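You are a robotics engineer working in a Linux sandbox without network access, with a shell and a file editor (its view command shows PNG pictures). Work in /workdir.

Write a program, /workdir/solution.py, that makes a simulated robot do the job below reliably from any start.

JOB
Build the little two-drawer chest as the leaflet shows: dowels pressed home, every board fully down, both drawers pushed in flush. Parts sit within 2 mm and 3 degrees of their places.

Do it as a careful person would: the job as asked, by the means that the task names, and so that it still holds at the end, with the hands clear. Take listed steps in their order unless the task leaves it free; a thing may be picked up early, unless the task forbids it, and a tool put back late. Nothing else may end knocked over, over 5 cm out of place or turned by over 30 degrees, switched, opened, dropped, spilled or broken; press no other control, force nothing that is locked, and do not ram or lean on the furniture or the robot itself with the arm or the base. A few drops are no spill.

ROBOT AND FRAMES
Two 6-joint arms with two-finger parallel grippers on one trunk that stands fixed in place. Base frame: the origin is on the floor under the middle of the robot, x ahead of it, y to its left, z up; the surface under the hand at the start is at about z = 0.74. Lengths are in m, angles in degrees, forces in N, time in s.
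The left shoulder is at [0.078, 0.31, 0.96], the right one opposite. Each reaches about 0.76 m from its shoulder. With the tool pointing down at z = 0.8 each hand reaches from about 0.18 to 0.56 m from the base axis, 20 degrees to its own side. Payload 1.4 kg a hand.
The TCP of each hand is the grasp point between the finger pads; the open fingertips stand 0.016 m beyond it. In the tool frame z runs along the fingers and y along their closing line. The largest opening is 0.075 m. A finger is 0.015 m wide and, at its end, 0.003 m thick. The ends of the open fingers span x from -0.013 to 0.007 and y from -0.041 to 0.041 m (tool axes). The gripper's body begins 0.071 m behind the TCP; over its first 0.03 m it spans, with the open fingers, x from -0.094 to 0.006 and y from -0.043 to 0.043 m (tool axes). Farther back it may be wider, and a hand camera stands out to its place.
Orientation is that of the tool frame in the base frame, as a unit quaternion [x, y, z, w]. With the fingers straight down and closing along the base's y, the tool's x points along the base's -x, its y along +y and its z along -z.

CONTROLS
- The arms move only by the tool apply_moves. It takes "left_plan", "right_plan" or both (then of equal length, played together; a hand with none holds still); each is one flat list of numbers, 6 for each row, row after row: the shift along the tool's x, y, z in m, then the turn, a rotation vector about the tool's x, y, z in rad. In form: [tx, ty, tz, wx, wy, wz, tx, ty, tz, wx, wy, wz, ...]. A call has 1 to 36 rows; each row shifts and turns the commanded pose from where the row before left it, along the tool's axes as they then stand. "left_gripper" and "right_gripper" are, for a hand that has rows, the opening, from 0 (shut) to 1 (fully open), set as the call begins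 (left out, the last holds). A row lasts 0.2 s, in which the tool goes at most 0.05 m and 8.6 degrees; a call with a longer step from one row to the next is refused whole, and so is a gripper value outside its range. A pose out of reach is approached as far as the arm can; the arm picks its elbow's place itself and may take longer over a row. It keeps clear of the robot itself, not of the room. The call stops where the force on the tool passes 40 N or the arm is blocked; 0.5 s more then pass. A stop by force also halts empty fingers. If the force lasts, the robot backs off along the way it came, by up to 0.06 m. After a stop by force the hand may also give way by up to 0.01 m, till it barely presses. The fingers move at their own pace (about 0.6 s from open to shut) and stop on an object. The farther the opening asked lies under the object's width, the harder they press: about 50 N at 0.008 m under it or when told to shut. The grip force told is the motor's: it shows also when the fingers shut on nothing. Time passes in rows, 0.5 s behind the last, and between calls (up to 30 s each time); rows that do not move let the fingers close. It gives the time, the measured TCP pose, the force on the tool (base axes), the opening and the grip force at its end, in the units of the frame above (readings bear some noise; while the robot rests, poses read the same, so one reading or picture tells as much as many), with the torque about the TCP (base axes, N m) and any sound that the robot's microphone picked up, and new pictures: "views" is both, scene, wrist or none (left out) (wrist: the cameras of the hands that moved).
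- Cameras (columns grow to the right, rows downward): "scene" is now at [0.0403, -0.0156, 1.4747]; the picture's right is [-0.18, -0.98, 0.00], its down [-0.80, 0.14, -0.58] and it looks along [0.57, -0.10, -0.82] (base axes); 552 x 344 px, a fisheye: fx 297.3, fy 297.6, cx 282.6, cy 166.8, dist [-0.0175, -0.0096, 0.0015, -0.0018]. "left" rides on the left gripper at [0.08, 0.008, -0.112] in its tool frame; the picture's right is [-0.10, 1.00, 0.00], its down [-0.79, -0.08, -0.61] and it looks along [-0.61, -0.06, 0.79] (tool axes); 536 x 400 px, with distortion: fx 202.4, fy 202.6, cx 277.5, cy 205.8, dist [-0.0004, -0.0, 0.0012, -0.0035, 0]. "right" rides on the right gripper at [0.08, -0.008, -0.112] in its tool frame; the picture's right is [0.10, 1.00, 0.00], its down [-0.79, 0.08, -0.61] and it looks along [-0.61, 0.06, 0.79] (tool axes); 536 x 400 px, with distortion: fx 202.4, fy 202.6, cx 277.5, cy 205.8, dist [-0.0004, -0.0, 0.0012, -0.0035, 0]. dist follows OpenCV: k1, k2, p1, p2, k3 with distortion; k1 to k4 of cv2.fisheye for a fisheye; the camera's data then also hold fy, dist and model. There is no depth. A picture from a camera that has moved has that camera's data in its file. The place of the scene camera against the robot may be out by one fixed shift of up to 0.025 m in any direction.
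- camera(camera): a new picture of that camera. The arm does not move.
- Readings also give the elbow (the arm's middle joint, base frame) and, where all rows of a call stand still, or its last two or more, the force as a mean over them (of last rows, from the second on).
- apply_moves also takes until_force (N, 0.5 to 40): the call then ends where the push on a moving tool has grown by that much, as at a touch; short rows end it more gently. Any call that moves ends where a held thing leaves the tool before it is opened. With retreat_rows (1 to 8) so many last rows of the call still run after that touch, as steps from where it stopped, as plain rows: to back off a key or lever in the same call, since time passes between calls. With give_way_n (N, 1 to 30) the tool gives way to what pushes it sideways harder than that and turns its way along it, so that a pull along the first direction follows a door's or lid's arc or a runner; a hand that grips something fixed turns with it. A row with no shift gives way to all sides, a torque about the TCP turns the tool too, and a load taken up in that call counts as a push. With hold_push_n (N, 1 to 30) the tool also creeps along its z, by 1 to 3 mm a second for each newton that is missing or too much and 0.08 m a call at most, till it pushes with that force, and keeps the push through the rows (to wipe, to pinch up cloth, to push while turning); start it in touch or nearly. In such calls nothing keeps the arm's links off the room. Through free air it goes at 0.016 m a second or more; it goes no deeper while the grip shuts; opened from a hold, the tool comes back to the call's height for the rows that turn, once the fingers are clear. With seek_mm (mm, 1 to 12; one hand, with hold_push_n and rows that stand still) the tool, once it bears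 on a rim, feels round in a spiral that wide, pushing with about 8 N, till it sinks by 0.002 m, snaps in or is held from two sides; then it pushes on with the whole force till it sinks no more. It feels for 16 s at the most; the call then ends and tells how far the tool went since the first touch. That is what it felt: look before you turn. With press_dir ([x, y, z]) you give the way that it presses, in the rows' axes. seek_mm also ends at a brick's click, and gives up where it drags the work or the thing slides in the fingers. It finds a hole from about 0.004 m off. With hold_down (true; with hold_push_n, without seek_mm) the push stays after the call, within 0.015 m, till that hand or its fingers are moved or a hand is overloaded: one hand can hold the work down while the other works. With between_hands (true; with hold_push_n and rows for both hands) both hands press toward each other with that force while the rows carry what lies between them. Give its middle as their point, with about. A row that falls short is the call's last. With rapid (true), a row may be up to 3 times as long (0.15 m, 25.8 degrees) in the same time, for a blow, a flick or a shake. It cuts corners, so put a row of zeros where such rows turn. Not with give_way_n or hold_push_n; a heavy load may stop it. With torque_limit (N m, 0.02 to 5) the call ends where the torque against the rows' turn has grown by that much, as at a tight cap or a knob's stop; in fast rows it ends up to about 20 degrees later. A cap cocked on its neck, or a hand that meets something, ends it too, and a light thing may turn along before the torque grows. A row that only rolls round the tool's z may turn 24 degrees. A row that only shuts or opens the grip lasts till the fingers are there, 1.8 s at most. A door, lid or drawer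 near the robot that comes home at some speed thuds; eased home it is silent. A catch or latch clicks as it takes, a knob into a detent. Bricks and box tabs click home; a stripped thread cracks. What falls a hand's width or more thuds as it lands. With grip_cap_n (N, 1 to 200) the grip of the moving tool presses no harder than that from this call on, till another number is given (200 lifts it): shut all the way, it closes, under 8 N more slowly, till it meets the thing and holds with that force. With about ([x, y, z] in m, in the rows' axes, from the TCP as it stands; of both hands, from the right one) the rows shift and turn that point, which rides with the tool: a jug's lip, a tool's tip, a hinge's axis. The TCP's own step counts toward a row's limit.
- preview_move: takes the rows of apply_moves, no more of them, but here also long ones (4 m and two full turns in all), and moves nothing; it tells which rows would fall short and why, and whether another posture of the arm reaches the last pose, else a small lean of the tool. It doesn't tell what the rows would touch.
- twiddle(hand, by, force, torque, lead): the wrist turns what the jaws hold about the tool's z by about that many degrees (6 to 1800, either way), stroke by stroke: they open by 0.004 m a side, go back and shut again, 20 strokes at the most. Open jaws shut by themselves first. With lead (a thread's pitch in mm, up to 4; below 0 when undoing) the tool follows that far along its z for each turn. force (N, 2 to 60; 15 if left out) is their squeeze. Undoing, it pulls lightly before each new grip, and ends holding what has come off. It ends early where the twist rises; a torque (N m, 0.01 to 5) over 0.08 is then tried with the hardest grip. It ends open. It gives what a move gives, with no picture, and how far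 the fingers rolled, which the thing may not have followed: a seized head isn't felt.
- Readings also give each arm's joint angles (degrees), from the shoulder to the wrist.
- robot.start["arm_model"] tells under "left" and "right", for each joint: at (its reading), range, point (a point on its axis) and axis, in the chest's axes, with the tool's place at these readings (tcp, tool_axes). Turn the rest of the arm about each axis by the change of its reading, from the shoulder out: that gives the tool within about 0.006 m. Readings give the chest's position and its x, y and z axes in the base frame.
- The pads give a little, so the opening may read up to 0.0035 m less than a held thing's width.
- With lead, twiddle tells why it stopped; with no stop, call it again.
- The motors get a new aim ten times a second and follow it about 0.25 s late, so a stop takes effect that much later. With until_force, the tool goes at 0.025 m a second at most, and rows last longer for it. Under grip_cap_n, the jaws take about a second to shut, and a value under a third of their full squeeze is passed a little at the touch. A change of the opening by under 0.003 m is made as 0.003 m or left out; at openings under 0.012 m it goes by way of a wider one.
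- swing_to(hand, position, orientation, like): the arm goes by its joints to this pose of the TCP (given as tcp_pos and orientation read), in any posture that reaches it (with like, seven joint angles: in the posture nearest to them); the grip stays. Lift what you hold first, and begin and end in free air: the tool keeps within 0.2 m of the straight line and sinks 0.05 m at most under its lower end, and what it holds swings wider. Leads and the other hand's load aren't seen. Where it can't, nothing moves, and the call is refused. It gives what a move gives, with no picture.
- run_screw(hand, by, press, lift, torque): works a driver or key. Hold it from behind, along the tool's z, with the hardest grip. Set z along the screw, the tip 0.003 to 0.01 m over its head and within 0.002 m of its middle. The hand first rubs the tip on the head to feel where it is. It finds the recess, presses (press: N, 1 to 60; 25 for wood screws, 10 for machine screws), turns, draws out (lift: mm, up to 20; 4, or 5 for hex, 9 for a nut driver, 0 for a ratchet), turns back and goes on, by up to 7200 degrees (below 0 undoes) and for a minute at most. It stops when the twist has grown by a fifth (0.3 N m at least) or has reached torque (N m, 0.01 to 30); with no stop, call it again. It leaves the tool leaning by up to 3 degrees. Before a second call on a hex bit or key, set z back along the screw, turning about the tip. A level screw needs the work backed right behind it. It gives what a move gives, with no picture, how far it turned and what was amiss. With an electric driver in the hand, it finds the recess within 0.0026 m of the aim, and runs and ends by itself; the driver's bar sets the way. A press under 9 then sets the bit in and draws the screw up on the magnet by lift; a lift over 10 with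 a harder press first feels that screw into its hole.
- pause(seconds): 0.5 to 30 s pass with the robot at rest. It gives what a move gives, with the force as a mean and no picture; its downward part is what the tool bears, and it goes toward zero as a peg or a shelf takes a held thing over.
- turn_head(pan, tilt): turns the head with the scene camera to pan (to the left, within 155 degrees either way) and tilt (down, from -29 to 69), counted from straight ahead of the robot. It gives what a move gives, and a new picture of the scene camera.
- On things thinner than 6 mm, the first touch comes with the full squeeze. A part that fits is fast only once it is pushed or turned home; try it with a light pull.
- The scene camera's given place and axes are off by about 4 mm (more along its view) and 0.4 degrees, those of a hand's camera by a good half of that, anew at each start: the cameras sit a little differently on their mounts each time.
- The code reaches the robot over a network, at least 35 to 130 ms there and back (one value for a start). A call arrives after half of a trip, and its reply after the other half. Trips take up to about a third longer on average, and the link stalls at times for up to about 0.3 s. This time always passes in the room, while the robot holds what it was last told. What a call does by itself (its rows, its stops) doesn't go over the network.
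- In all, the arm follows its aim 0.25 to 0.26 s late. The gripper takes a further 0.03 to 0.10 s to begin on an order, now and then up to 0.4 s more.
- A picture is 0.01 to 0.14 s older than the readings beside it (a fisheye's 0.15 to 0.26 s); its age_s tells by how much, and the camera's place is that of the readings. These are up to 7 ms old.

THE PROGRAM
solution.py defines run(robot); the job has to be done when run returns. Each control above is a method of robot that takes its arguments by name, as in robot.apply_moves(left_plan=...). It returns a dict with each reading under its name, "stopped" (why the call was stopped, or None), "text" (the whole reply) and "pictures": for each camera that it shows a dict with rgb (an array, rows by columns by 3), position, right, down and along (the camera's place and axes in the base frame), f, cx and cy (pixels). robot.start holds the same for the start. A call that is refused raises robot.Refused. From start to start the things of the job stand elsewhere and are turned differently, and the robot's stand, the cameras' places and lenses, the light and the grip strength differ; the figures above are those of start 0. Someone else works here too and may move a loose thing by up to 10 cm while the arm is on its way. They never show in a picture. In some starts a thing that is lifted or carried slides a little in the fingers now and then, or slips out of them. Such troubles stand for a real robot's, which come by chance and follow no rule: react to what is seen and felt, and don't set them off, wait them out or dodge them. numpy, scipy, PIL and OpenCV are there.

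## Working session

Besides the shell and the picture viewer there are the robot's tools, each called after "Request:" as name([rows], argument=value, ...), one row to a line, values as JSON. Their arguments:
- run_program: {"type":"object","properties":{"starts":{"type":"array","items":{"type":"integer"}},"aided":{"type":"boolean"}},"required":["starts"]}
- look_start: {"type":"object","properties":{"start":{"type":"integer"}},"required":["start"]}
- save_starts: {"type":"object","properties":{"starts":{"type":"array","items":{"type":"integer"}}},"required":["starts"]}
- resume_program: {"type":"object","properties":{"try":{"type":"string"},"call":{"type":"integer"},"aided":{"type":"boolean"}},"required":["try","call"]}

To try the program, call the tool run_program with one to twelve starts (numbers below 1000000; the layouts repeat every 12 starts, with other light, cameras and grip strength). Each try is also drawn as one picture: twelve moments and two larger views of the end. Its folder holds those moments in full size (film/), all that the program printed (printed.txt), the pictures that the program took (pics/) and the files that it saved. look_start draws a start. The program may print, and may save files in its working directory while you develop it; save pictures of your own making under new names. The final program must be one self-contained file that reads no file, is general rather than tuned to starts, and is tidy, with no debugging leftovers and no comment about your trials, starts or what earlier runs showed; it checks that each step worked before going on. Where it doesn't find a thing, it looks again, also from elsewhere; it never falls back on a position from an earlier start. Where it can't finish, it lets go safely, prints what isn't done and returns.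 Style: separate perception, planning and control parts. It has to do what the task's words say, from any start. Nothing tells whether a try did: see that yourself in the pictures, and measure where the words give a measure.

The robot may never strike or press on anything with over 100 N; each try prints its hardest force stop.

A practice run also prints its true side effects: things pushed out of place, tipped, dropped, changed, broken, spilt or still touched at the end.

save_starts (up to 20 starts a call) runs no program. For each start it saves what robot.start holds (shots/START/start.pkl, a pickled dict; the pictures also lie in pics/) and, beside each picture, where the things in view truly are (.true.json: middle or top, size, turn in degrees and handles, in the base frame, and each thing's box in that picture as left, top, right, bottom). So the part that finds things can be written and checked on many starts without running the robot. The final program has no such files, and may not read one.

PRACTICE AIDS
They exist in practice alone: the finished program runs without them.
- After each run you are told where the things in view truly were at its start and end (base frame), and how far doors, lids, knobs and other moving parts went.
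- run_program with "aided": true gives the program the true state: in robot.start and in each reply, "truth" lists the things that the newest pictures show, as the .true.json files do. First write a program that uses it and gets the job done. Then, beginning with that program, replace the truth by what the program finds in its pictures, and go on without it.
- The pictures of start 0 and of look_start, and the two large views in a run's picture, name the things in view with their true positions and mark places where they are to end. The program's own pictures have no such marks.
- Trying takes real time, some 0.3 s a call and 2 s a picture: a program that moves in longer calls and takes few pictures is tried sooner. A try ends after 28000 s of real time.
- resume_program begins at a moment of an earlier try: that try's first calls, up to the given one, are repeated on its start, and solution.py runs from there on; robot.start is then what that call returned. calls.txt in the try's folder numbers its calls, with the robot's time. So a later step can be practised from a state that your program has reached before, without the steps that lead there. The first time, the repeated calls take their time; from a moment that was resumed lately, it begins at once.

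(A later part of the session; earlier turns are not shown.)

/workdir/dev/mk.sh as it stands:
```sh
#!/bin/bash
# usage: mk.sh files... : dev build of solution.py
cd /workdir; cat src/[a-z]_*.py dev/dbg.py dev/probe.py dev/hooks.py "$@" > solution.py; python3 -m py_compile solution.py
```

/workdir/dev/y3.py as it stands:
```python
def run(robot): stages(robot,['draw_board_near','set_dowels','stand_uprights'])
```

```bash
cd /workdir; cat src/d_vision.py src/e_calibration.py
```

```text
# ======================================================================================
# Perception: pictures, outlines of the parts in them, and fits of poses to the outlines
# ======================================================================================

# Usual log brightness and log red/blue ratio of each material; unknown for OTHER.
TINT = np.array([[np.nan, np.nan], [0, 0.05], [-0.8, -0.45], [-0.4, 0.6], [-0.4, 0.3],
                 [-1.6, 0.05], [-1.2, 0.65], [-0.15, 0.0]])
BOX_EDGES = [(axis, a, b) for axis in range(3) for a in (0, 1) for b in (0, 1)]


class Picture:
    """One picture, its lens, and the camera's pose in the board frame."""

    def __init__(self, data, hand=None):
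        self.hand = hand
        self.rgb = data['rgb'].astype(np.float32)
        self.size = np.array(self.rgb.shape[1::-1])
        self.focal = np.array([data['f'], data.get('fy', data['f'])])
        self.centre = np.array([data['cx'], data['cy']])
        self.dist = np.r_[data.get('dist', ()), np.zeros(5)][:5]
        self.fisheye = data.get('model') == 'fisheye'
        u, _, v = np.linalg.svd(np.array([data['right'], data['down'], data['along']]).T)
        self.given = pose(data['position'], u @ v)
        self.pose = self.given
        self.cov = self.solids = self.free = self.outline = self.counts = None
        self.blockers, self.sound = [], False

    def bend(self, xy):
        r2 = np.sum(xy * xy, axis=-1, keepdims=True)
        if self.fisheye:
            r = np.sqrt(r2) + 1e-12
            angle = np.arctan(r)
            return xy * angle * np.polyval(np.r_[self.dist[3::-1], 1], angle ** 2) / r
        k1, k2, p1, p2, k3 = self.dist
        p = np.array([p2, p1])
        return xy * (1 + r2 * (k1 + r2 * (k2 + r2 * k3)) + 2 * (xy @ p)[..., None]) + p * r2

    def project(self, points):
        """Pixels and depths of points of the board frame."""
        local = (points - self.pose[:3, 3]) @ self.pose[:3, :3]
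        depth = local[..., 2]
        xy = np.clip(local[..., :2] / np.maximum(depth, 1e-4)[..., None], -8, 8)
        return self.bend(xy) * self.focal + self.centre, depth

    def rays(self, pixels):
        """Directions through pixels, scaled to unit depth."""
        bent = (np.asarray(pixels, float) - self.centre) / self.focal
        if self.fisheye:
            r = np.linalg.norm(bent, axis=-1, keepdims=True) + 1e-12
            angle = r
            for _ in range(4):
                angle = r / np.polyval(np.r_[self.dist[3::-1], 1], angle ** 2)
            xy = bent * np.tan(np.minimum(angle, 1.5)) / r
        else:
            xy = bent
            for _ in range(3):
                xy = xy + bent - self.bend(xy)
        return np.concatenate([xy, np.ones_like(xy[..., :1])], axis=-1) @ self.pose[:3, :3].T

    def on_level(self, pixels, z):
        rays = self.rays(pixels)
        return self.pose[:3, 3] + rays * ((z - self.pose[2, 3]) / rays[..., 2:])

    def inside(self, pixels, margin=2):
        return np.all((pixels > margin) & (pixels < self.size - 1 - margin), axis=-1)

    def sample(self, pixels, image=None):
        image = self.rgb if image is None else image
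        flat = pixels.reshape(-1, pixels.shape[-2], 2).astype(np.float32)
        values = cv2.remap(image, flat, None, cv2.INTER_LINEAR, borderMode=cv2.BORDER_REPLICATE)
        return values.reshape(pixels.shape[:-1] + image.shape[2:])


class Solids:
    """The boxes of some parts as they stand, for rays and distances."""

    def __init__(self, parts, bulk=True):
        rows = [(part, lo, hi, colour) for part in parts for lo, hi, colour in part.boxes + part.bulk * bulk]
        self.parts = [row[0] for row in rows]
        self.axes = np.array([part.pose[:3, :3] for part in self.parts]).reshape(-1, 3, 3)
        self.middle = np.array([apply(part.pose, (lo + hi) / 2) for part, lo, hi, _ in rows]).reshape(-1, 3)
        self.half = np.array([(hi - lo) / 2 for _, lo, hi, _ in rows]).reshape(-1, 3)
        self.colour = np.array([row[3] for row in rows] + [OTHER])

    def cast(self, origin, rays):
        """For each ray the depth of the first hit, the box (-1 for none) and its face."""
        shape = rays.shape[:-1]
        rays = rays.reshape(-1, 3).astype(np.float32)
        start = np.einsum('bji,bj->bi', self.axes, origin - self.middle)
        enters, leave = [], np.inf
        for axis in range(3):
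            slope = 1 / (rays @ self.axes[:, :, axis].T.astype(np.float32) + np.float32(1e-9))
            middle = -start[:, axis].astype(np.float32) * slope
            reach = self.half[:, axis].astype(np.float32) * np.abs(slope)
            enters.append(middle - reach)
            leave = np.minimum(leave, middle + reach)
        enter = np.maximum(np.maximum(enters[0], enters[1]), enters[2])
        enter[(enter > leave) | (enter < 0.002)] = np.inf
        box = enter.argmin(axis=1)
        row = np.arange(len(box))
        depth = enter[row, box]
        face = np.argmax([e[row, box] for e in enters], axis=0)
        none = np.isinf(depth)
        return depth.reshape(shape), np.where(none, -1, box).reshape(shape), np.where(none, 0, face).reshape(shape)

    def distance(self, points, far=0.04, steep=1.0):
        """Signed distance of each point from the nearest box, up to a limit; heights count steep times."""
        flat = points.reshape(-1, 3).astype(np.float32)
        order = np.argsort(flat[:, 1])
        x, y, z = ordered = np.ascontiguousarray(flat[order].T)
        least = np.full(len(flat), far, np.float32)
        reach = np.einsum('bij,bj->bi', np.abs(self.axes), self.half) + far
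        low, high = self.middle - reach, self.middle + reach
        for b in np.flatnonzero(np.all((high > ordered.min(axis=1)) & (low < ordered.max(axis=1)), axis=1)):
            i, j = np.searchsorted(y, np.float32([low[b, 1], high[b, 1]]))
            near = i + np.flatnonzero((z[i:j] < high[b, 2]) & (x[i:j] > low[b, 0]) & (x[i:j] < high[b, 0]))
            beyond = np.abs(self.axes[b].T @ (ordered[:, near] - self.middle[b][:, None])) - self.half[b][:, None]
            beyond[np.abs(self.axes[b, 2]).argmax()] *= steep
            outside = np.sqrt(np.square(np.maximum(beyond, 0)).sum(axis=0))
            least[near] = np.minimum(least[near], outside + np.minimum(beyond.max(axis=0), 0))
        result = np.empty_like(least)
        result[order] = least
        return result.reshape(points.shape[:-1])


def box_pieces(picture, part):
    """Short pieces (from, to) of the box edges of a part that face the camera."""
    eye = apply(inverse(part.pose), picture.pose[:3, 3])
    lines = []
    for lo, hi, _ in part.boxes:
        ends = (lo, hi)
        facing = (eye < lo, eye > hi)
        for axis, a, b in BOX_EDGES:
            i, j = (axis + 1) % 3, (axis + 2) % 3
            if facing[a][i] or facing[b][j]:
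                line = np.array([lo, hi])
                line[:, i], line[:, j] = ends[a][i], ends[b][j]
                lines.append(line)
    if not lines:
        return np.zeros((0, 2, 3))
    lines = apply(part.pose, np.array(lines))
    share = np.linspace(0, 1, 41)
    pixels, depth = picture.project(lines[:, :1] + share[:, None] * (lines[:, 1:] - lines[:, :1]))
    seen = picture.inside(pixels, -10) & (depth > 0.02)
    lengths = np.linalg.norm(np.diff(pixels, axis=1), axis=2) * (seen[:, 1:] & seen[:, :-1])
    pieces = [np.zeros((0, 2, 3))]
    for line, run in zip(lines, np.c_[np.zeros(len(lines)), np.cumsum(lengths, axis=1)]):
        if run[-1] > 7:
            cuts = np.interp(np.linspace(1.5, run[-1] - 1.5, int(run[-1] / 16) + 2), run, share)
            points = line[0] + cuts[:, None] * (line[1] - line[0])
            pieces.append(np.stack([points[:-1], points[1:]], axis=1))
    return np.concatenate(pieces)


def round_pieces(picture, points):
    """Short pieces of the outline of a convex round piece, with its inside on their left."""
    pixels, depth = picture.project(points)
    if depth.min() < 0.02 or not picture.inside(pixels).any():
        return np.zeros((0, 2, 3))
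    hull = cv2.convexHull(pixels.astype(np.float32), clockwise=True, returnPoints=False)[:, 0]
    hull = np.r_[hull, hull[0]]
    run = np.r_[0, np.cumsum(np.linalg.norm(np.diff(pixels[hull], axis=0), axis=1))]
    if run[-1] < 11:
        return np.zeros((0, 2, 3))
    middles = np.linspace(0, run[-1], max(6, int(run[-1] / 4)), endpoint=False)
    at = (middles[:, None] + [-0.8, 0.8]) % run[-1]
    return np.stack([np.interp(at, run, points[hull, axis]) for axis in range(3)], axis=-1)


class Outline:
    """The pieces of outline that a picture should show, and the edges found near each."""

    def __init__(self, picture, parts, solids, reach):
        pieces, owner, colour = [np.zeros((0, 2, 3))], [], []
        for index, part in enumerate(parts):
            if part.edges:
                groups = [(round_pieces(picture, apply(part.pose, points)), c) for points, c in part.rounds]
                for found, c in groups + [(box_pieces(picture, part), -1)]:
                    pieces.append(found)
                    owner += [index] * len(found)
                    colour += [c] * len(found)
        pieces, owner, colour = np.concatenate(pieces), np.array(owner, int), np.array(colour, int)
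        pixels, depth = picture.project(pieces)
        along = unit(pixels[:, 1] - pixels[:, 0] + 1e-9)
        normal = np.c_[-along[:, 1], along[:, 0]]
        across = pixels[:, :, None] + np.array([-2.6, -0.8, 0.8, 2.6])[:, None] * normal[:, None, None]
        hit, box, face = solids.cast(picture.pose[:3, 3], picture.rays(across))
        label, seen = box * 3 + face, solids.colour[box]
        is_round = colour >= 0
        hidden = hit < (depth * 0.96 - 0.002)[:, :, None]
        grazing = picture.focal[0] * 0.06
        near = np.abs(hit - depth[:, :, None]) < depth[:, :, None] / grazing
        index_of = {id(part): index for index, part in enumerate(parts)}
        own = np.array([index_of.get(id(part), -1) for part in solids.parts] + [-1])[box] == owner[:, None, None]
        step = (label[:, :, 1] != label[:, :, 2]) & np.any((own & near)[:, :, 1:3], axis=2)
        flush = (face[:, :, 1] == face[:, :, 2]) & (seen[:, :, 1] == seen[:, :, 2]) & np.all(near[:, :, 1:3], axis=2)
        step &= ~(flush & np.all(own[:, :, 1:3], axis=2))
        contrast = seen[:, :, 1] != seen[:, :, 2]
        alone = (label[:, :, 0] == label[:, :, 1]) & (label[:, :, 2] == label[:, :, 3])
        plain = (seen[:, :, 0] == seen[:, :, 1]) & (seen[:, :, 2] == seen[:, :, 3])
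        good_box = np.all(step & (alone | (contrast & plain)), axis=1) & np.all(seen[:, 0] == seen[:, 1], axis=1)
        covered = hit < (depth - 0.0006 - depth / picture.focal[0])[:, :, None]
        sunk = np.any(covered[:, :, 1], axis=1) & (colour != BLACK)
        good_round = ~sunk & ~np.any(hidden[:, :, :2] | (hidden & ~own)[:, :, 2:], axis=(1, 2))
        keep = np.where(is_round, good_round, good_box) & np.all(picture.inside(pixels, 4), axis=1)
        sides = np.c_[np.where(is_round, colour, seen[:, 0, 1]), seen[:, 0, 2]]

        self.picture, self.owner, self.sides = picture, owner[keep], sides[keep]
        self.pixels, self.normal, self.points = pixels[keep], normal[keep], pieces[keep].mean(axis=1)
        self.noise = np.where(is_round, 0.5, np.where(np.all(alone & contrast, axis=1), 0.3, 0.55))[keep]
        moved = picture.project(self.points[:, None] + np.vstack([np.zeros(3), 1e-4 * np.eye(3)]))[0]
        self.slope = np.einsum('nij,nj->ni', moved[:, 1:] - moved[:, :1], self.normal) / 1e-4
        self.offsets, self.weights = self.search(reach) if keep.any() else (np.zeros((0, 3)), np.zeros((0, 3)))

    def search(self, reach):
        """The three likeliest edges across each piece: their offsets in pixels and their weights."""
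        steps = np.arange(-reach - 2, reach + 2.1, 0.5)
        share = np.linspace(0, 1, 7)[:, None]
        line = self.pixels[:, :1] + share * (self.pixels[:, 1:] - self.pixels[:, :1])
        profile = self.picture.sample(line[:, :, None] + steps[:, None] * self.normal[:, None, None]).mean(axis=1)
        change = profile[:, 3:] + profile[:, 2:-1] - profile[:, 1:-2] - profile[:, :-3]
        strength = np.sqrt(np.square(change).mean(axis=2)) / 2
        before, middle, after = strength[:, :-2], strength[:, 1:-1], strength[:, 2:]
        fine = 0.25 * (after - before) / np.maximum(2 * middle - before - after, 1e-3)
        offsets = (steps[2:-3] + 0.25) + np.clip(fine, -0.25, 0.25)
        logs = np.log(profile + 12)
        jump = logs[:, :-5] - logs[:, 5:]
        light, tint = jump.mean(axis=2), jump[..., 0] - jump[..., 2]
        expected = TINT[self.sides[:, 0]] - TINT[self.sides[:, 1]]
        misfit = np.square((light - expected[:, :1]) / 0.6) + np.square((tint - 0.8 * expected[:, 1:]) / 0.28)
        match = np.where(np.isnan(misfit), 0.4, 0.04 + np.exp(-0.5 * np.nan_to_num(misfit)))
        weights = np.where((middle >= before) & (middle > after), match * middle ** 2 / (middle ** 2 + 36), 0)
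        best = np.argsort(-weights * (1 - 0.3 * np.abs(offsets) / reach), axis=1)[:, :4]
        return np.take_along_axis(offsets, best, 1), np.take_along_axis(weights, best, 1)

    def jacobian(self, T):
        """Pixels that each piece moves for a step of a frame T that carries it."""
        return np.c_[self.slope @ T[:3, :3], np.cross(self.points - T[:3, 3], self.slope) @ T[:3, :3]]


def agreement(offsets, weights, moved, width):
    """Weight of each found edge when the pieces have moved so far."""
    return weights * np.exp(-0.5 * np.square((offsets - moved[..., None]) / width))


def solve_offsets(J, offsets, weights, noise, mean, cov, widths, starts):
    """The robust step that lays the pieces on their edges, and its information matrix."""
    prior = np.linalg.inv(cov)
    trials = [np.zeros(len(mean))]
    if starts:
        draws = np.random.default_rng(0).standard_normal((starts, len(mean))) @ np.linalg.cholesky(cov).T + mean
        scores = agreement(offsets, weights, draws @ J.T, widths[0]).max(axis=2).sum(axis=1)
        trials += list(draws[np.argsort(-scores)[:5]])
    best = None
    rows = np.arange(len(J))
    for step in trials:
        for width in widths:
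            for _ in range(2):
                support = agreement(offsets, weights, J @ step, width)
                choice = support.argmax(axis=1)
                trust = support[rows, choice] / (support.sum(axis=1) + 0.12)
                scale = trust / (noise ** 2 + max(width - 0.7, 0) ** 2)
                information = J.T @ (J * scale[:, None])
                step = np.linalg.solve(information + prior, J.T @ (scale * offsets[rows, choice]) + prior @ mean)
        score = 3 * trust.sum() - 0.5 * (step - mean) @ prior @ (step - mean)
        if best is None or score > best[0]:
            best = score, step, information, trust
    return best[1:]


def fit(pictures, parts, free=(), blockers=()):
    """Adjusts the pictures' cameras and the free parts to the edges; all need a covariance.

    A held part rides on the camera of its hand.  Returns for each part the number of pieces
    of outline that were looked for and the number found.
    """
    blocks = list(pictures) + list(free)
    cameras = {picture.hand: picture for picture in pictures}
    carrier = {id(part): cameras.get(part.hand) if part.hand else None for part in list(parts) + list(blockers)}
    size = 6 * len(blocks)
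    cov = np.zeros((size, size))
    for i, block in enumerate(blocks):
        cov[6 * i:6 * i + 6, 6 * i:6 * i + 6] = block.cov
    total = np.zeros(size)
    reach = None
    for round_number in range(4):
        solids = Solids(list(parts) + list(blockers), bulk=False)
        outlines = [Outline(picture, parts, solids, reach or 4) for picture in pictures]
        J = np.zeros((sum(len(o.owner) for o in outlines), size))
        first = 0
        for outline in outlines:
            rows = slice(first, first + len(outline.owner))
            first = rows.stop
            for i, block in enumerate(blocks):
                rides = np.array([part is block or carrier[id(part)] is block for part in parts], float)
                sign = rides[outline.owner] - (block is outline.picture)
                J[rows, 6 * i:6 * i + 6] = sign[:, None] * outline.jacobian(block.pose)
        owner = np.concatenate([o.owner for o in outlines])
        if len(J) == 0:
            trust, information = np.zeros(0), 0
            break
        if reach is None:
            doubts = np.sqrt(np.sum(J @ cov * J, axis=1))
            doubt = max(np.percentile(doubts[owner == i], 80) for i in np.unique(owner))
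            reach = int(np.clip(2.5 * doubt + 2, 4, 36))
            for outline in outlines:
                if reach > 4 and len(outline.owner):
                    outline.offsets, outline.weights = outline.search(reach)
        offsets, weights, noise = (np.concatenate([getattr(o, key) for o in outlines])
                                   for key in ('offsets', 'weights', 'noise'))
        widths = np.geomspace(np.clip(reach / 4, 1.2, 4), 0.7, 3 if reach <= 4 else 5)
        starts = 0 if reach <= 5 else min(25 * reach, 600)
        step, information, trust = solve_offsets(J, offsets, weights, noise, -total, cov, widths, starts)
        total += step
        for i, block in enumerate(blocks):
            before, block.pose = block.pose, block.pose @ step_pose(step[6 * i:6 * i + 6])
            for part in list(parts) + list(blockers):
                if carrier[id(part)] is block:
                    part.pose = block.pose @ inverse(before) @ part.pose
        moved = np.abs(J @ step).max()
        if moved < 0.7 and reach <= 6:
            break
        reach = 4 if moved < 8 else 6
    after = np.linalg.inv(information + np.linalg.inv(cov))
    for i, block in enumerate(blocks):
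        block.cov = after[6 * i:6 * i + 6, 6 * i:6 * i + 6]
    first = 0
    for outline in outlines:
        outline.trust = trust[first:first + len(outline.owner)]
        outline.picture.outline = outline
        first += len(outline.owner)
    return {part: (int(np.sum(owner == i)), int(np.sum(trust[owner == i] > 0.4))) for i, part in enumerate(parts)}


def refine(pictures, parts, free, blockers):
    """Fits, but keeps only what the edges bear out.  Returns the parts that were found."""
    before = {part: (part.pose, part.cov) for part in free}
    for part in free:
        part.cov = part.cov + spread(0.1, 0.1, 0.1, 0.05, 0.05, 0.05)
    counts = fit(pictures, parts, free, blockers)
    seen = [part for part, (looked, found) in counts.items() if found >= max(6, 0.5 * looked)]
    for picture in pictures:
        picture.sound = np.sum(picture.outline.trust > 0.4) >= max(6, 0.5 * len(picture.outline.trust))
        picture.counts = counts
    for part in free:
        if part not in seen:
            part.pose, part.cov = before[part]
    return seen


class Calibration:
    """Learns from the pictures where the hands truly are for given joint readings.

    A Kalman filter holds the board's pose in the base frame and, for each arm, a shift and a
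    tilt of its base, joint offsets, sag, play, the camera's seat and a slowly changing rest.
    """

    BOARD = 4
    ARM = 35
    REST = np.r_[[0.15 * DEG] * 6, [0.4 * MM] * 3]
    PRIOR = np.r_[[12 * MM] * 3, [0.4 * DEG] * 2, np.array([1, 2, 2, 3, 2.5, 3.5]) * DEG, [0.7 * DEG] * 3,
                  [0.06 * DEG] * 6, [1.5 * MM] * 3, [0.2 * DEG] * 3, REST]
    PLAY = np.array([-0.03, -0.09, 0, -0.05, -0.1, -0.13]) * DEG
    NOISE = spread(0.15, 0.15, 0.15, 0.05, 0.05, 0.05)

    def __init__(self, seats):
        self.seat = seats
        self.fingers = {hand: inverse(seats[hand]) for hand in HANDS}
        self.state = np.zeros(self.BOARD + 2 * self.ARM)
        self.cov = np.diag(np.square(np.r_[np.zeros(self.BOARD), self.PRIOR, self.PRIOR]))

    def span(self, hand):
        first = self.BOARD + self.ARM * HANDS.index(hand)
        return slice(first, first + self.ARM)

    def board(self, state=None):
        """The board's pose in the base frame."""
        state = self.state if state is None else state
        return pose(state[:3], rot_z(state[3]))

    def set_board(self, T, shift, turn):
        self.state[:self.BOARD] = *T[:3, 3], heading(T)
        self.doubt_board(shift, turn, lift=shift / 2)

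    def doubt_board(self, shift, turn, lift=0.0):
        self.cov[:self.BOARD, :self.BOARD] += np.diag(np.square([shift, shift, lift, turn]))

    def terms(self, hand, state):
        """Board frame from the arm's own frame, and the camera's seat on the tool."""
        a = state[self.span(hand)]
        base = pose(SHOULDER[hand] + a[:3] + a[32:], rot_about([a[3], a[4], 0])) @ pose(-SHOULDER[hand])
        return inverse(self.board(state)) @ base, self.seat[hand] @ step_pose(a[20:26])

    def offsets(self, hand, q, sense, state):
        a = state[self.span(hand)]
        upper, fore, tool = np.sin([q[..., 1], q[..., 1] + q[..., 2] - FOREARM_BEND, q[..., 1:4].sum(axis=-1)])
        sag = np.stack([0 * upper, a[11] * (upper + fore), a[12] * fore, a[13] * tool, 0 * upper, 0 * upper], axis=-1)
        return a[5:11] + sag + (self.PLAY + a[14:20]) * sense + a[26:32]

    def camera(self, hand, q, sense, state=None):
        state = self.state if state is None else state
        frame, seat = self.terms(hand, state)
        true = q + self.offsets(hand, q, sense, state)
        return frame @ (forward(true, hand) if true.ndim == 1 else np.array([forward(t, hand) for t in true])) @ seat

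    def tool(self, hand, q, sense=0.0):
        """True pose of the fingers in the board frame, at one or many sets of readings."""
        return self.camera(hand, q, sense) @ self.fingers[hand]

    def joints(self, hand, tools, sense=0.0):
        """The readings at which the fingers are at one or many poses of the board frame."""
        frame, seat = self.terms(hand, self.state)
        true = backward(inverse(frame) @ tools @ inverse(seat @ self.fingers[hand]), hand)
        return true - self.offsets(hand, true - self.state[self.span(hand)][5:11], sense, self.state)

    def travelled(self, hand, angle):
        """The unexplained rest of the error fades and is renewed as the joints travel."""
        rest = np.arange(len(self.state))[self.span(hand)][26:]
        keep = np.exp(-0.04 - angle / (25 * DEG))
        self.state[rest] *= keep
        self.cov[rest] *= keep
        self.cov[:, rest] *= keep
        self.cov[rest, rest] += (1 - keep ** 2) * self.REST ** 2

    def expect(self, hand, q, sense):
        """The camera's pose, its covariance, and how it depends on the state."""
        T = self.camera(hand, q, sense)
        H = np.zeros((6, len(self.state)))
        back = inverse(T)
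        for i in np.r_[:self.BOARD, self.span(hand)]:
            state = self.state.copy()
            state[i] += 1e-6
            D = back @ self.camera(hand, q, sense, state)
            H[:, i] = np.array([D[0, 3], D[1, 3], D[2, 3], D[2, 1], D[0, 2], D[1, 0]]) / 1e-6
        return T, H @ self.cov @ H.T + self.NOISE, H

    def learn(self, hand, q, sense, picture):
        """Takes in a camera pose that was fitted with the expected one as its prior."""
        T, S, H = self.expect(hand, q, sense)
        gain = self.cov @ H.T @ np.linalg.inv(S)
        self.state += gain @ step_between(T, picture.pose)
        self.state += gain @ step_between(self.camera(hand, q, sense), picture.pose) * (np.trace(S[3:, 3:]) > DEG ** 2)
        values, vectors = np.linalg.eigh(S - picture.cov)
        self.cov -= gain @ (vectors * np.maximum(values, 0)) @ vectors.T @ gain.T
        self.cov = (self.cov + self.cov.T) / 2
```

```bash
cd /workdir; cat src/f_search.py dev/probe.py dev/mock2.py
```

```text
def log_colours(picture):
    """Log colours of a picture, with its white taken as zero."""
    rgb = cv2.GaussianBlur(picture.rgb, (0, 0), 0.7)
    light = rgb.mean(axis=2)
    bright = (light > np.percentile(light, 85)) & (rgb.max(axis=2) < 250)
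    white = np.median(rgb[bright], axis=0) if bright.sum() > 200 else np.full(3, 240.0)
    return np.log((rgb + 6) / (white + 6)).astype(np.float32)


def find_board(picture, level):
    """The board's rough pose in the base frame, from its blue in a scene picture; or None."""
    r, g, b = cv2.split(log_colours(picture))
    blue = ((b - r > 0.22) & (b - g > 0.04) & (g - r > 0.04) & (b > -2.2)).astype(np.float32)
    white = ((r > -0.3) & (b > -0.3)).astype(np.float32)
    x, y = np.meshgrid(np.arange(-0.2, 0.21, 0.012), np.arange(-0.378, 0.39, 0.012))
    x, y = x.ravel(), y.ravel()
    inside = (np.abs(x) < 0.18) & (np.abs(y) < 0.35)
    slab = (np.abs(y) < 0.12) & ((np.abs(x - 0.085) < 0.055) | (np.abs(x + 0.1) < 0.055))
    points = np.c_[x, y, np.where(slab, np.where(x > 0, 0.017, 0.04), 0.0)]
    wants_blue = np.where(inside, np.where(slab, -1.0, 1.0), -1.5)

    def score(places):
        turns = np.array([rot_z(a) for a in places[:, 2]])
        world = np.einsum('nij,pj->npi', turns, points) + np.c_[places[:, :2], np.full(len(places), level)][:, None]
        pixels = picture.project(world)[0]
        return picture.sample(pixels, blue) @ wants_blue + 0.5 * picture.sample(pixels, white) @ slab

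    places = np.array(list(itertools.product(np.arange(0.3, 0.72, 0.03), np.arange(-0.3, 0.41, 0.03), [-0.15, 0, 0.15])))
    best = places[score(places).argmax()]
    for size in (0.012, 0.006, 0.003):
        steps = np.arange(-2, 3) * size
        places = best + np.array(list(itertools.product(steps, steps, 4 * steps)))
        scores = score(places)
        best = places[scores.argmax()]
    return pose([best[0], best[1], level], rot_z(best[2])) if scores.max() > 0.12 * inside.sum() else None


def ramp(values, low, high):
    return np.clip((values - low) / (high - low), 0, 1)


@functools.lru_cache(4)
def likeness(picture):
    """How much each pixel looks like wood (first layer) and like a drawer's pink front (second)."""
    r, g, b = cv2.split(log_colours(picture))
    lit = ramp(r, -2.7, -2.2)
    wood = ramp(r - b, 0.15, 0.36) * ramp(g - b, 0.07, 0.2) * lit
    pink = ramp(r - g, 0.09, 0.18) * ramp((r - g) - 1.6 * (g - b), -0.03, 0.06) * ramp(g - b, -0.36, -0.24) * lit
    return np.dstack([wood, pink])


def sight(picture, points):
    """How well a picture shows each point: 0 if hidden or outside, 1 if near and in the open."""
    if picture.free is None:
        grid = np.stack(np.meshgrid(*(np.arange(0, n, 3) for n in picture.size)), axis=-1)
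        depth = picture.solids.cast(picture.pose[:3, 3], picture.rays(grid))[0]
        picture.free = cv2.erode(np.minimum(depth, 9).astype(np.float32), np.ones((2, 2)))
    pixels, depth = picture.project(points)
    cells = np.clip(np.nan_to_num(pixels / 3 + 1), 0, np.array(picture.free.shape[::-1]) - 1).astype(int)
    seen = picture.inside(pixels, 6) & (depth > 0.04) & (picture.free[cells[..., 1], cells[..., 0]] > depth - 0.002)
    return pixels, seen * np.minimum(1, picture.focal[0] * 0.0009 / np.maximum(depth, 0.01)) ** 2


def plan_view(pictures, points):
    """The likeness at a grid of points, averaged over the pictures that see them, and its weight."""
    total, weight = np.zeros(points.shape[:-1] + (2,), np.float32), np.zeros(points.shape[:-1], np.float32)
    for picture in pictures:
        pixels, seen = sight(picture, points)
        total += picture.sample(pixels, likeness(picture)) * seen[..., None]
        weight += seen
    return total / (weight[..., None] + 1e-3), weight


def stencil(boxes, angle, cell, radius):
    """A mask of rectangles (x0, x1, y0, y1 in millimetres), turned about the middle of the mask."""
    steps = np.arange(-radius, radius + 1) * cell / MM
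    x, y = np.meshgrid(steps, steps, indexing='ij')
    u, v = x * np.cos(angle) + y * np.sin(angle), y * np.cos(angle) - x * np.sin(angle)
    soft = cell / MM / 2
    return np.max([ramp(np.minimum(np.minimum(u - x0, x1 - u), np.minimum(v - y0, y1 - v)), -soft, soft)
                   for x0, x1, y0, y1 in boxes], axis=0).astype(np.float32)


def cover(values, known, mask, usual):
    """Mean of the known values under a mask, at each place; the usual value stands for the rest."""
    share = cv2.filter2D((known * (values - usual)).astype(np.float32), -1, mask / mask.sum())
    return usual + share


def peaks(scores, least, apart, count):
    """Places (turn, row, column) of the best scores, each some cells apart from the better ones."""
    best, found = scores.max(axis=0), []
    while len(found) < count and best.max() > least:
        i, j = np.unravel_index(best.argmax(), best.shape)
        found.append((scores[:, i, j].argmax(), i, j))
        best[max(i - apart, 0):i + apart + 1, max(j - apart, 0):j + apart + 1] = -np.inf
    return found


def field(cell, area):
    """A grid of points over an area (x0, x1, y0, y1) of the board's plane."""
    x, y = np.meshgrid(np.arange(*area[:2], cell), np.arange(*area[2:], cell), indexing='ij')
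    return np.stack([x, y, 0 * x], axis=-1)


def resting_places(parts, cell, area):
    """A grid of points where the middle of a lying dowel could be, and which of them are open to one."""
    points = field(cell, area)
    height, closed = np.full(points.shape[:-1], -1.0), np.zeros(points.shape[:-1], bool)
    for part in parts:
        local = apply(inverse(part.pose), points + [0, 0, part.pose[2, 3]])[..., :2]
        for lo, hi, colour in part.boxes + [box for box in part.bulk if box[2] == OTHER]:
            over = np.all((local >= lo[:2]) & (local <= hi[:2]), axis=-1)
            height = np.where(over, np.maximum(height, part.pose[2, 3] + hi[2]), height)
            closed |= over & (part.name == 'drawer')
    points[..., 2] = np.maximum(height, TABLE * MM) + 0.0045
    return points, (height > -0.5) & (height < 0.045) & ~closed


def drawer_evidence(picture, area):
    """Rays of a picture that reach the board's level in the area, and what their pixels look like."""
    pixels = np.stack(np.meshgrid(*(np.arange(0, n, 2) for n in picture.size)), axis=-1).reshape(-1, 2)
    points = picture.on_level(pixels, 0.002)
    near = np.all((points[:, :2] > np.array(area[0::2]) - [0, 0.1]) & (points[:, :2] < np.array(area[1::2]) + 0.1), axis=1)
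    pixels = pixels[near & (sight(picture, points)[1] > 0)]
    return picture.pose[:3, 3], picture.rays(pixels), likeness(picture)[pixels[:, 1], pixels[:, 0]]


def drawer_match(evidence, places):
    """How well a drawer at each place (x, y, turn) explains the wood and pink pixels."""
    eye, rays, like = evidence
    c, s = np.cos(places[:, 2:]), np.sin(places[:, 2:])
    dx, dy = eye[0] - places[:, :1], eye[1] - places[:, 1:2]
    start = [c * dx + s * dy + 0.06, c * dy - s * dx, eye[2]]
    slope = [1 / (v + 1e-9) for v in (c * rays[:, 0] + s * rays[:, 1], c * rays[:, 1] - s * rays[:, 0], rays[:, 2])]

    def meet(*box):
        ends = [[(box[2 * i + j] * MM - start[i]) * slope[i] for j in (0, 1)] for i in range(3)]
        enter = [np.minimum(*pair) for pair in ends]
        first = np.maximum(np.maximum(enter[0], enter[1]), enter[2])
        last = np.minimum(np.minimum(np.maximum(*ends[0]), np.maximum(*ends[1])), np.maximum(*ends[2]))
        return np.where(first < last, first, np.inf), first > enter[2]

    front, (body, through_wall) = meet(0, 8, -55, 55, 0, 73)[0], meet(8, 119, -50, 50, 0, 63)
    pink = np.isfinite(front) & ~(through_wall & (body < front))
    wood = np.isfinite(body) & ~pink
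    return pink @ (2 * like[:, 1] + 0.2 * like[:, 0] - 0.6) + wood @ (like[:, 0] + 0.2 * like[:, 1] - 0.45)


def spot_drawer(picture, area):
    """The pose at which a drawer best explains what the known things do not; or None."""
    eye, rays, like = drawer_evidence(picture, area)
    spots = (eye + rays * (0.04 - eye[2]) / rays[:, 2:])[:, :2]
    middles = field(0.014, area).reshape(-1, 3)[:, :2]
    filled = np.array([like[np.abs(spots - middle).max(axis=1) < 0.04].sum() for middle in middles])
    middles = middles[np.argsort(-filled)[:80]]
    near = np.abs(spots[:, None] - middles).max(axis=2).min(axis=1) < 0.11
    places = np.array([[x, y, a] for x, y in middles for a in np.arange(0, 360, 15) * DEG])
    for size in (0.006, 0.004, 0.002, 0):
        scores = np.concatenate([drawer_match((eye, rays[near], like[near]), batch)
                                 for batch in np.array_split(places, len(places) // 60 + 1)])
        best = places[np.argsort(-scores)[:8]]
        places = np.repeat(best, 25, axis=0) + np.random.default_rng(0).normal(size=(200, 3)) * [size, size, 14 * size]
        places = np.vstack([best, places])
    return pose([*best[0, :2], 0], rot_z(best[0, 2])) @ pose([-0.06, 0, 0]) if scores.max() > 60 else None


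def spot_dowels(pictures, parts, area):
    """Poses at which a dowel may stand in the holder or lie on one of the parts or on the table."""
    found = []
    for x, y in HOLDER_HOLES:
        shaft = np.array([[[x, y, z] for z in (19, 22, 25, 28, 30)]]) * MM
        like, weight = plan_view(pictures, shaft)
        if weight.min() > 0.1 and like[..., 0].mean() > 0.5:
            found.append(pose((x * MM, y * MM, 0.018)))
    cell, angles = 0.0015, np.arange(0, 180, 12) * DEG
    points, open_ = resting_places(parts, cell, area)
    like, weight = plan_view(pictures, points)
    known = (weight > 0.05) & open_
    ring = [(-13, 13, 8, 11), (-13, 13, -11, -8), (19, 23, -5, 5), (-23, -19, -5, 5)]
    scores = np.array([cover(like[..., 0], known, stencil([(-13, 13, -2.5, 2.5)], angle, cell, 16), 0.2)
                       - 0.7 * cover(like[..., 0], known, stencil(ring, angle, cell, 16), 0.1) for angle in angles])
    return found + [pose(points[i, j], rot_z(angles[k]) @ rot_y(np.pi / 2)) for k, i, j in peaks(scores, 0.36, 4, 16)]


def stands_out(picture, dowel):
    """Whether a picture shows wood within the outline of a dowel, and something else all round it."""
    pixels, depth = picture.project(apply(dowel.pose, dowel.rounds[0][0]))
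    shape = np.zeros(picture.rgb.shape[:2], np.uint8)
    cv2.fillConvexPoly(shape, cv2.convexHull(np.round(16 * pixels).astype(np.int32)), 1, shift=4)
    away = cv2.distanceTransform(1 - shape, cv2.DIST_L2, 3) * depth.mean() / picture.focal[0]
    wood, shares = likeness(picture)[..., 0], []
    for area, inner in ((shape > 0, True), ((away > 0.002) & (away < 0.0045), False)):
        rows, columns = np.nonzero(area)
        if len(rows) < 12:
            return False
        hit, box, _ = picture.solids.cast(picture.pose[:3, 3], picture.rays(np.c_[columns, rows]))
        telling = hit > depth.mean() - 0.004 if inner else ~np.isin(picture.solids.colour[box], (WOOD, PINK))
        if telling.mean() < 0.4:
            return False
        shares.append(wood[rows, columns][telling].mean())
    return shares[0] > 0.5 and shares[1] < 0.22


def confirm(picture, part, others):
    """Fits a newly spotted part to one picture, and tells if its outline is there."""
    place, cov = picture.pose, picture.cov
    picture.cov = spread(0.1, 0.1, 0.1, 0.03, 0.03, 0.03)
    seen = refine([picture], [part], [part], others + picture.blockers)
    picture.pose, picture.cov = place, cov
    return bool(seen) and picture.counts[part][1] >= 8


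def spot_fingers(picture, width, at):
    """How far the open fingers stand from their expected pose in the camera's frame; or None."""
    view = copy.copy(picture)
    view.pose, view.cov = np.eye(4), spread(0.01, 0.01, 0.01, 0.001, 0.001, 0.001)
    tips = make_fingertips(width, at)
    tips.cov = spread(2.5, 2, 2.5, 0.2, 0.2, 0.2)
    body = Part('body', HAND_BOXES[:1], at=at, edges=False)
    return step_between(at, tips.pose) if refine([view], [tips], [tips], [body]) else None
import types,traceback
def register():
    m=types.ModuleType(Part.__module__); m.__dict__.update(globals()); sys.modules[Part.__module__]=m
def strip(r):
    o=dict(r); o.pop('text',None)
    if 'pictures' in o: o['pictures']={c:{k:v for k,v in p.items() if k!='rgb'} for c,p in o['pictures'].items()}
    return o
LOGF=None
def say(*a):
    global LOGF
    LOGF=LOGF or open('log.txt','a'); print(f'[{P.n} {P.t:.0f}s]',*a,file=LOGF,flush=True)
class Probe:
    def __init__(s,robot): s.robot=robot; s.start=robot.start; s.Refused=robot.Refused; s.n=0; s.t=0; s.log=[('start',{},strip(s.start))]; s.truth={}; s.note(s.start); s.looks=0
    def note(s,r):
        s.t=r.get('t',s.t)
        if 'truth' in r: s.truth=r['truth']
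    def __getattr__(s,name):
        if name.startswith('__'): raise AttributeError(name)
        def f(**k):
            s.n+=1; r=getattr(s.robot,name)(**k); s.log.append((name,k,strip(r))); s.note(r)
            odd={a:b for a,b in r.items() if a=='heard' or ' hand' in a or 'went since' in a or (a=='stopped' and b)}
            if odd: say('  !',odd)
            return r
        return f
class Pk(pickle.Pickler):
    def persistent_id(s,o): return 'robot' if isinstance(o,Probe) else None
class Un(pickle.Unpickler):
    def persistent_id(s,o): return None
    def persistent_load(s,i): return P
def keep(job,name):
    register(); f=open(name+'.ck','wb'); Pk(f).dump((job,P.n)); f.close(); say('checkpoint',name)
def load(name):
    register(); job,P.n=Un(open('/workdir/runs/'+name+'.ck','rb')).load(); return job
def mm(v): return (np.asarray(v)*1e3).round(1).tolist()
def true_board():
    tb=[t for t in P.truth if 'plinth' in t['name']]
    if tb: P.B=pose([tb[0]['centre'][0],tb[0]['centre'][1],0.749],rot_z((tb[0]['yaw']+90)*DEG))@pose([-0.085,0,0])
    return P.__dict__.get('B')
def true_of(part):
    B=true_board(); key=part.name.split()[-1]; ts=[t for t in P.truth if key in t['name']]
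    if B is None or not ts: return None,
    cs=[apply(inverse(B),t['centre']) for t in ts]; i=int(np.argmin([np.linalg.norm(c-part.pose[:3,3]) for c in cs]))
    return mm(cs[i]),round(ts[i]['yaw']-heading(B)/DEG+90,1),ts[i]['tilt']
def wrap(cls,name,after=None,before=None):
    f=getattr(cls,name)
    def g(self,*a,**k):
        if before: before(self,*a,**k)
        r=f(self,*a,**k)
        if after: after(self,r,*a,**k)
        return r
    setattr(cls,name,g)
def after_look(rig,r,*hands):
    os.makedirs('ov',exist_ok=True)
    for p in r[0]:
        cv2.imwrite(f'ov/{P.n:04d}_{p.hand[0]}.jpg',overlay(p,2,txt=f'{P.n} {p.hand}'),[1,88])
    c=r[0][0].counts; tr=[(int((p.outline.trust>0.4).sum()),len(p.outline.trust)) for p in r[0]]
    say('look',''.join(h[0] for h in hands),tr,'unseen',[(p.name,c[p]) for p in c if c[p][0]>=10 and p not in r[1]],*[('held',c[p],mm(p.grip[:3,3]),p.grip[:3,2].round(2).tolist()) for p in c if p.hand])
def after_settle(rig,r,hand,goal,point=TIP_MIDDLE,*a,**k): say('settle',hand[0],mm(apply(rig.tool(hand),point)-apply(goal,point)))
def trouble_init(self,*a): Exception.__init__(self,*a); say('TROUBLE',*a)
def instrument(robot):
    global P
    P=Probe(robot); wrap(Rig,'look',after_look); wrap(Rig,'settle',after_settle); Trouble.__init__=trouble_init
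    return P
def finish():
    pickle.dump(P.log,open('log.pkl','wb')); print('calls',P.n,'t',P.t,'cpu',round(time.process_time()))

def dbg_route(pl,hand,goal,opening):
    pl.last=(hand,pl.arms[hand].q,goal,opening)
wrap(Planner,'route',before=dbg_route)
_ti=trouble_init
def trouble_init(self,*a):
    _ti(self,*a)
    if 'free way' in a[0]:
        pl=sys._getframe(1).f_locals['self']; f=sys._getframe(1).f_locals
        say('route',f['hand'],(f['start']/DEG).round(),(f['goal']/DEG).round(),'least',f['ends'],mm(pl.cal.tool(f['hand'],f['goal'])[:3,3]),[mm(f['space'].clearance(pl.cal.tool(f['hand'],np.array([q]+u[3])),f['opening'])) for q,u in zip((f['start'],f['goal']),f['ups'])])
```

```bash
cd /workdir; ls /tmp/lay.pkl; dev/mk.sh dev/y3.py; (timeout 280 python3 dev/mock.py 0 1 2 3 4 5 > /tmp/m1.txt 2>&1 & timeout 280 python3 dev/mock.py 6 7 8 9 10 11 > /tmp/m2.txt 2>&1; wait); cat /tmp/m1.txt /tmp/m2.txt | cut -c1-300
```

```text
/tmp/lay.pkl
layout 0: draw_board_near 30 53; set_dowels 1139 1815; stand_uprights 1244 1959; calls 1244 t 1959.2000000000016 cpu 59
layout 1: draw_board_near 39 64; set_dowels 897 1443; stand_uprights 1006 1594; calls 1006 t 1593.6000000000008 cpu 43
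layout 2: draw_board_near 29 52; FAILED set_dowels ce
    return self.take_next()
           ~~~~~~~~~~~~~~^^
  File "/workdir/solution.py", line 2033, in take_next
    raise Trouble('no loose dowel can be taken')
Trouble: no loose dowel can be taken

calls 560 t 893.1999999999955 cpu 17
layout 3: draw_board_near 29 50; set_dowels 604 985; stand_uprights 708 1130; calls 708 t 1129.5999999999942 cpu 19
layout 4: draw_board_near 29 50; set_dowels 906 1467; stand_uprights 1013 1616; calls 1013 t 1616.2000000000014 cpu 38
layout 5: draw_board_near 29 51; set_dowels 805 1260; stand_uprights 913 1409; calls 913 t 1409.1999999999985 cpu 34
layout 6: draw_board_near 29 51; set_dowels 671 1091; stand_uprights 805 1297; calls 805 t 1296.799999999995 cpu 28
layout 7: draw_board_near 29 51; FAILED set_dowels ce
    return self.take_next()
           ~~~~~~~~~~~~~~^^
  File "/workdir/solution.py", line 2033, in take_next
    raise Trouble('no loose dowel can be taken')
Trouble: no loose dowel can be taken

calls 531 t 833.9999999999964 cpu 23
layout 8: draw_board_near 29 52; set_dowels 867 1380; stand_uprights 972 1524; calls 972 t 1524.3999999999994 cpu 41
layout 9: draw_board_near 29 51; set_dowels 730 1168; stand_uprights 839 1320; calls 839 t 1320.3999999999955 cpu 30
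layout 10: draw_board_near 29 49; set_dowels 600 957; stand_uprights 723 1145; calls 723 t 1144.9999999999934 cpu 18
layout 11: draw_board_near 30 54; set_dowels 596 964; stand_uprights 718 1150; calls 718 t 1150.3999999999926 cpu 21
```

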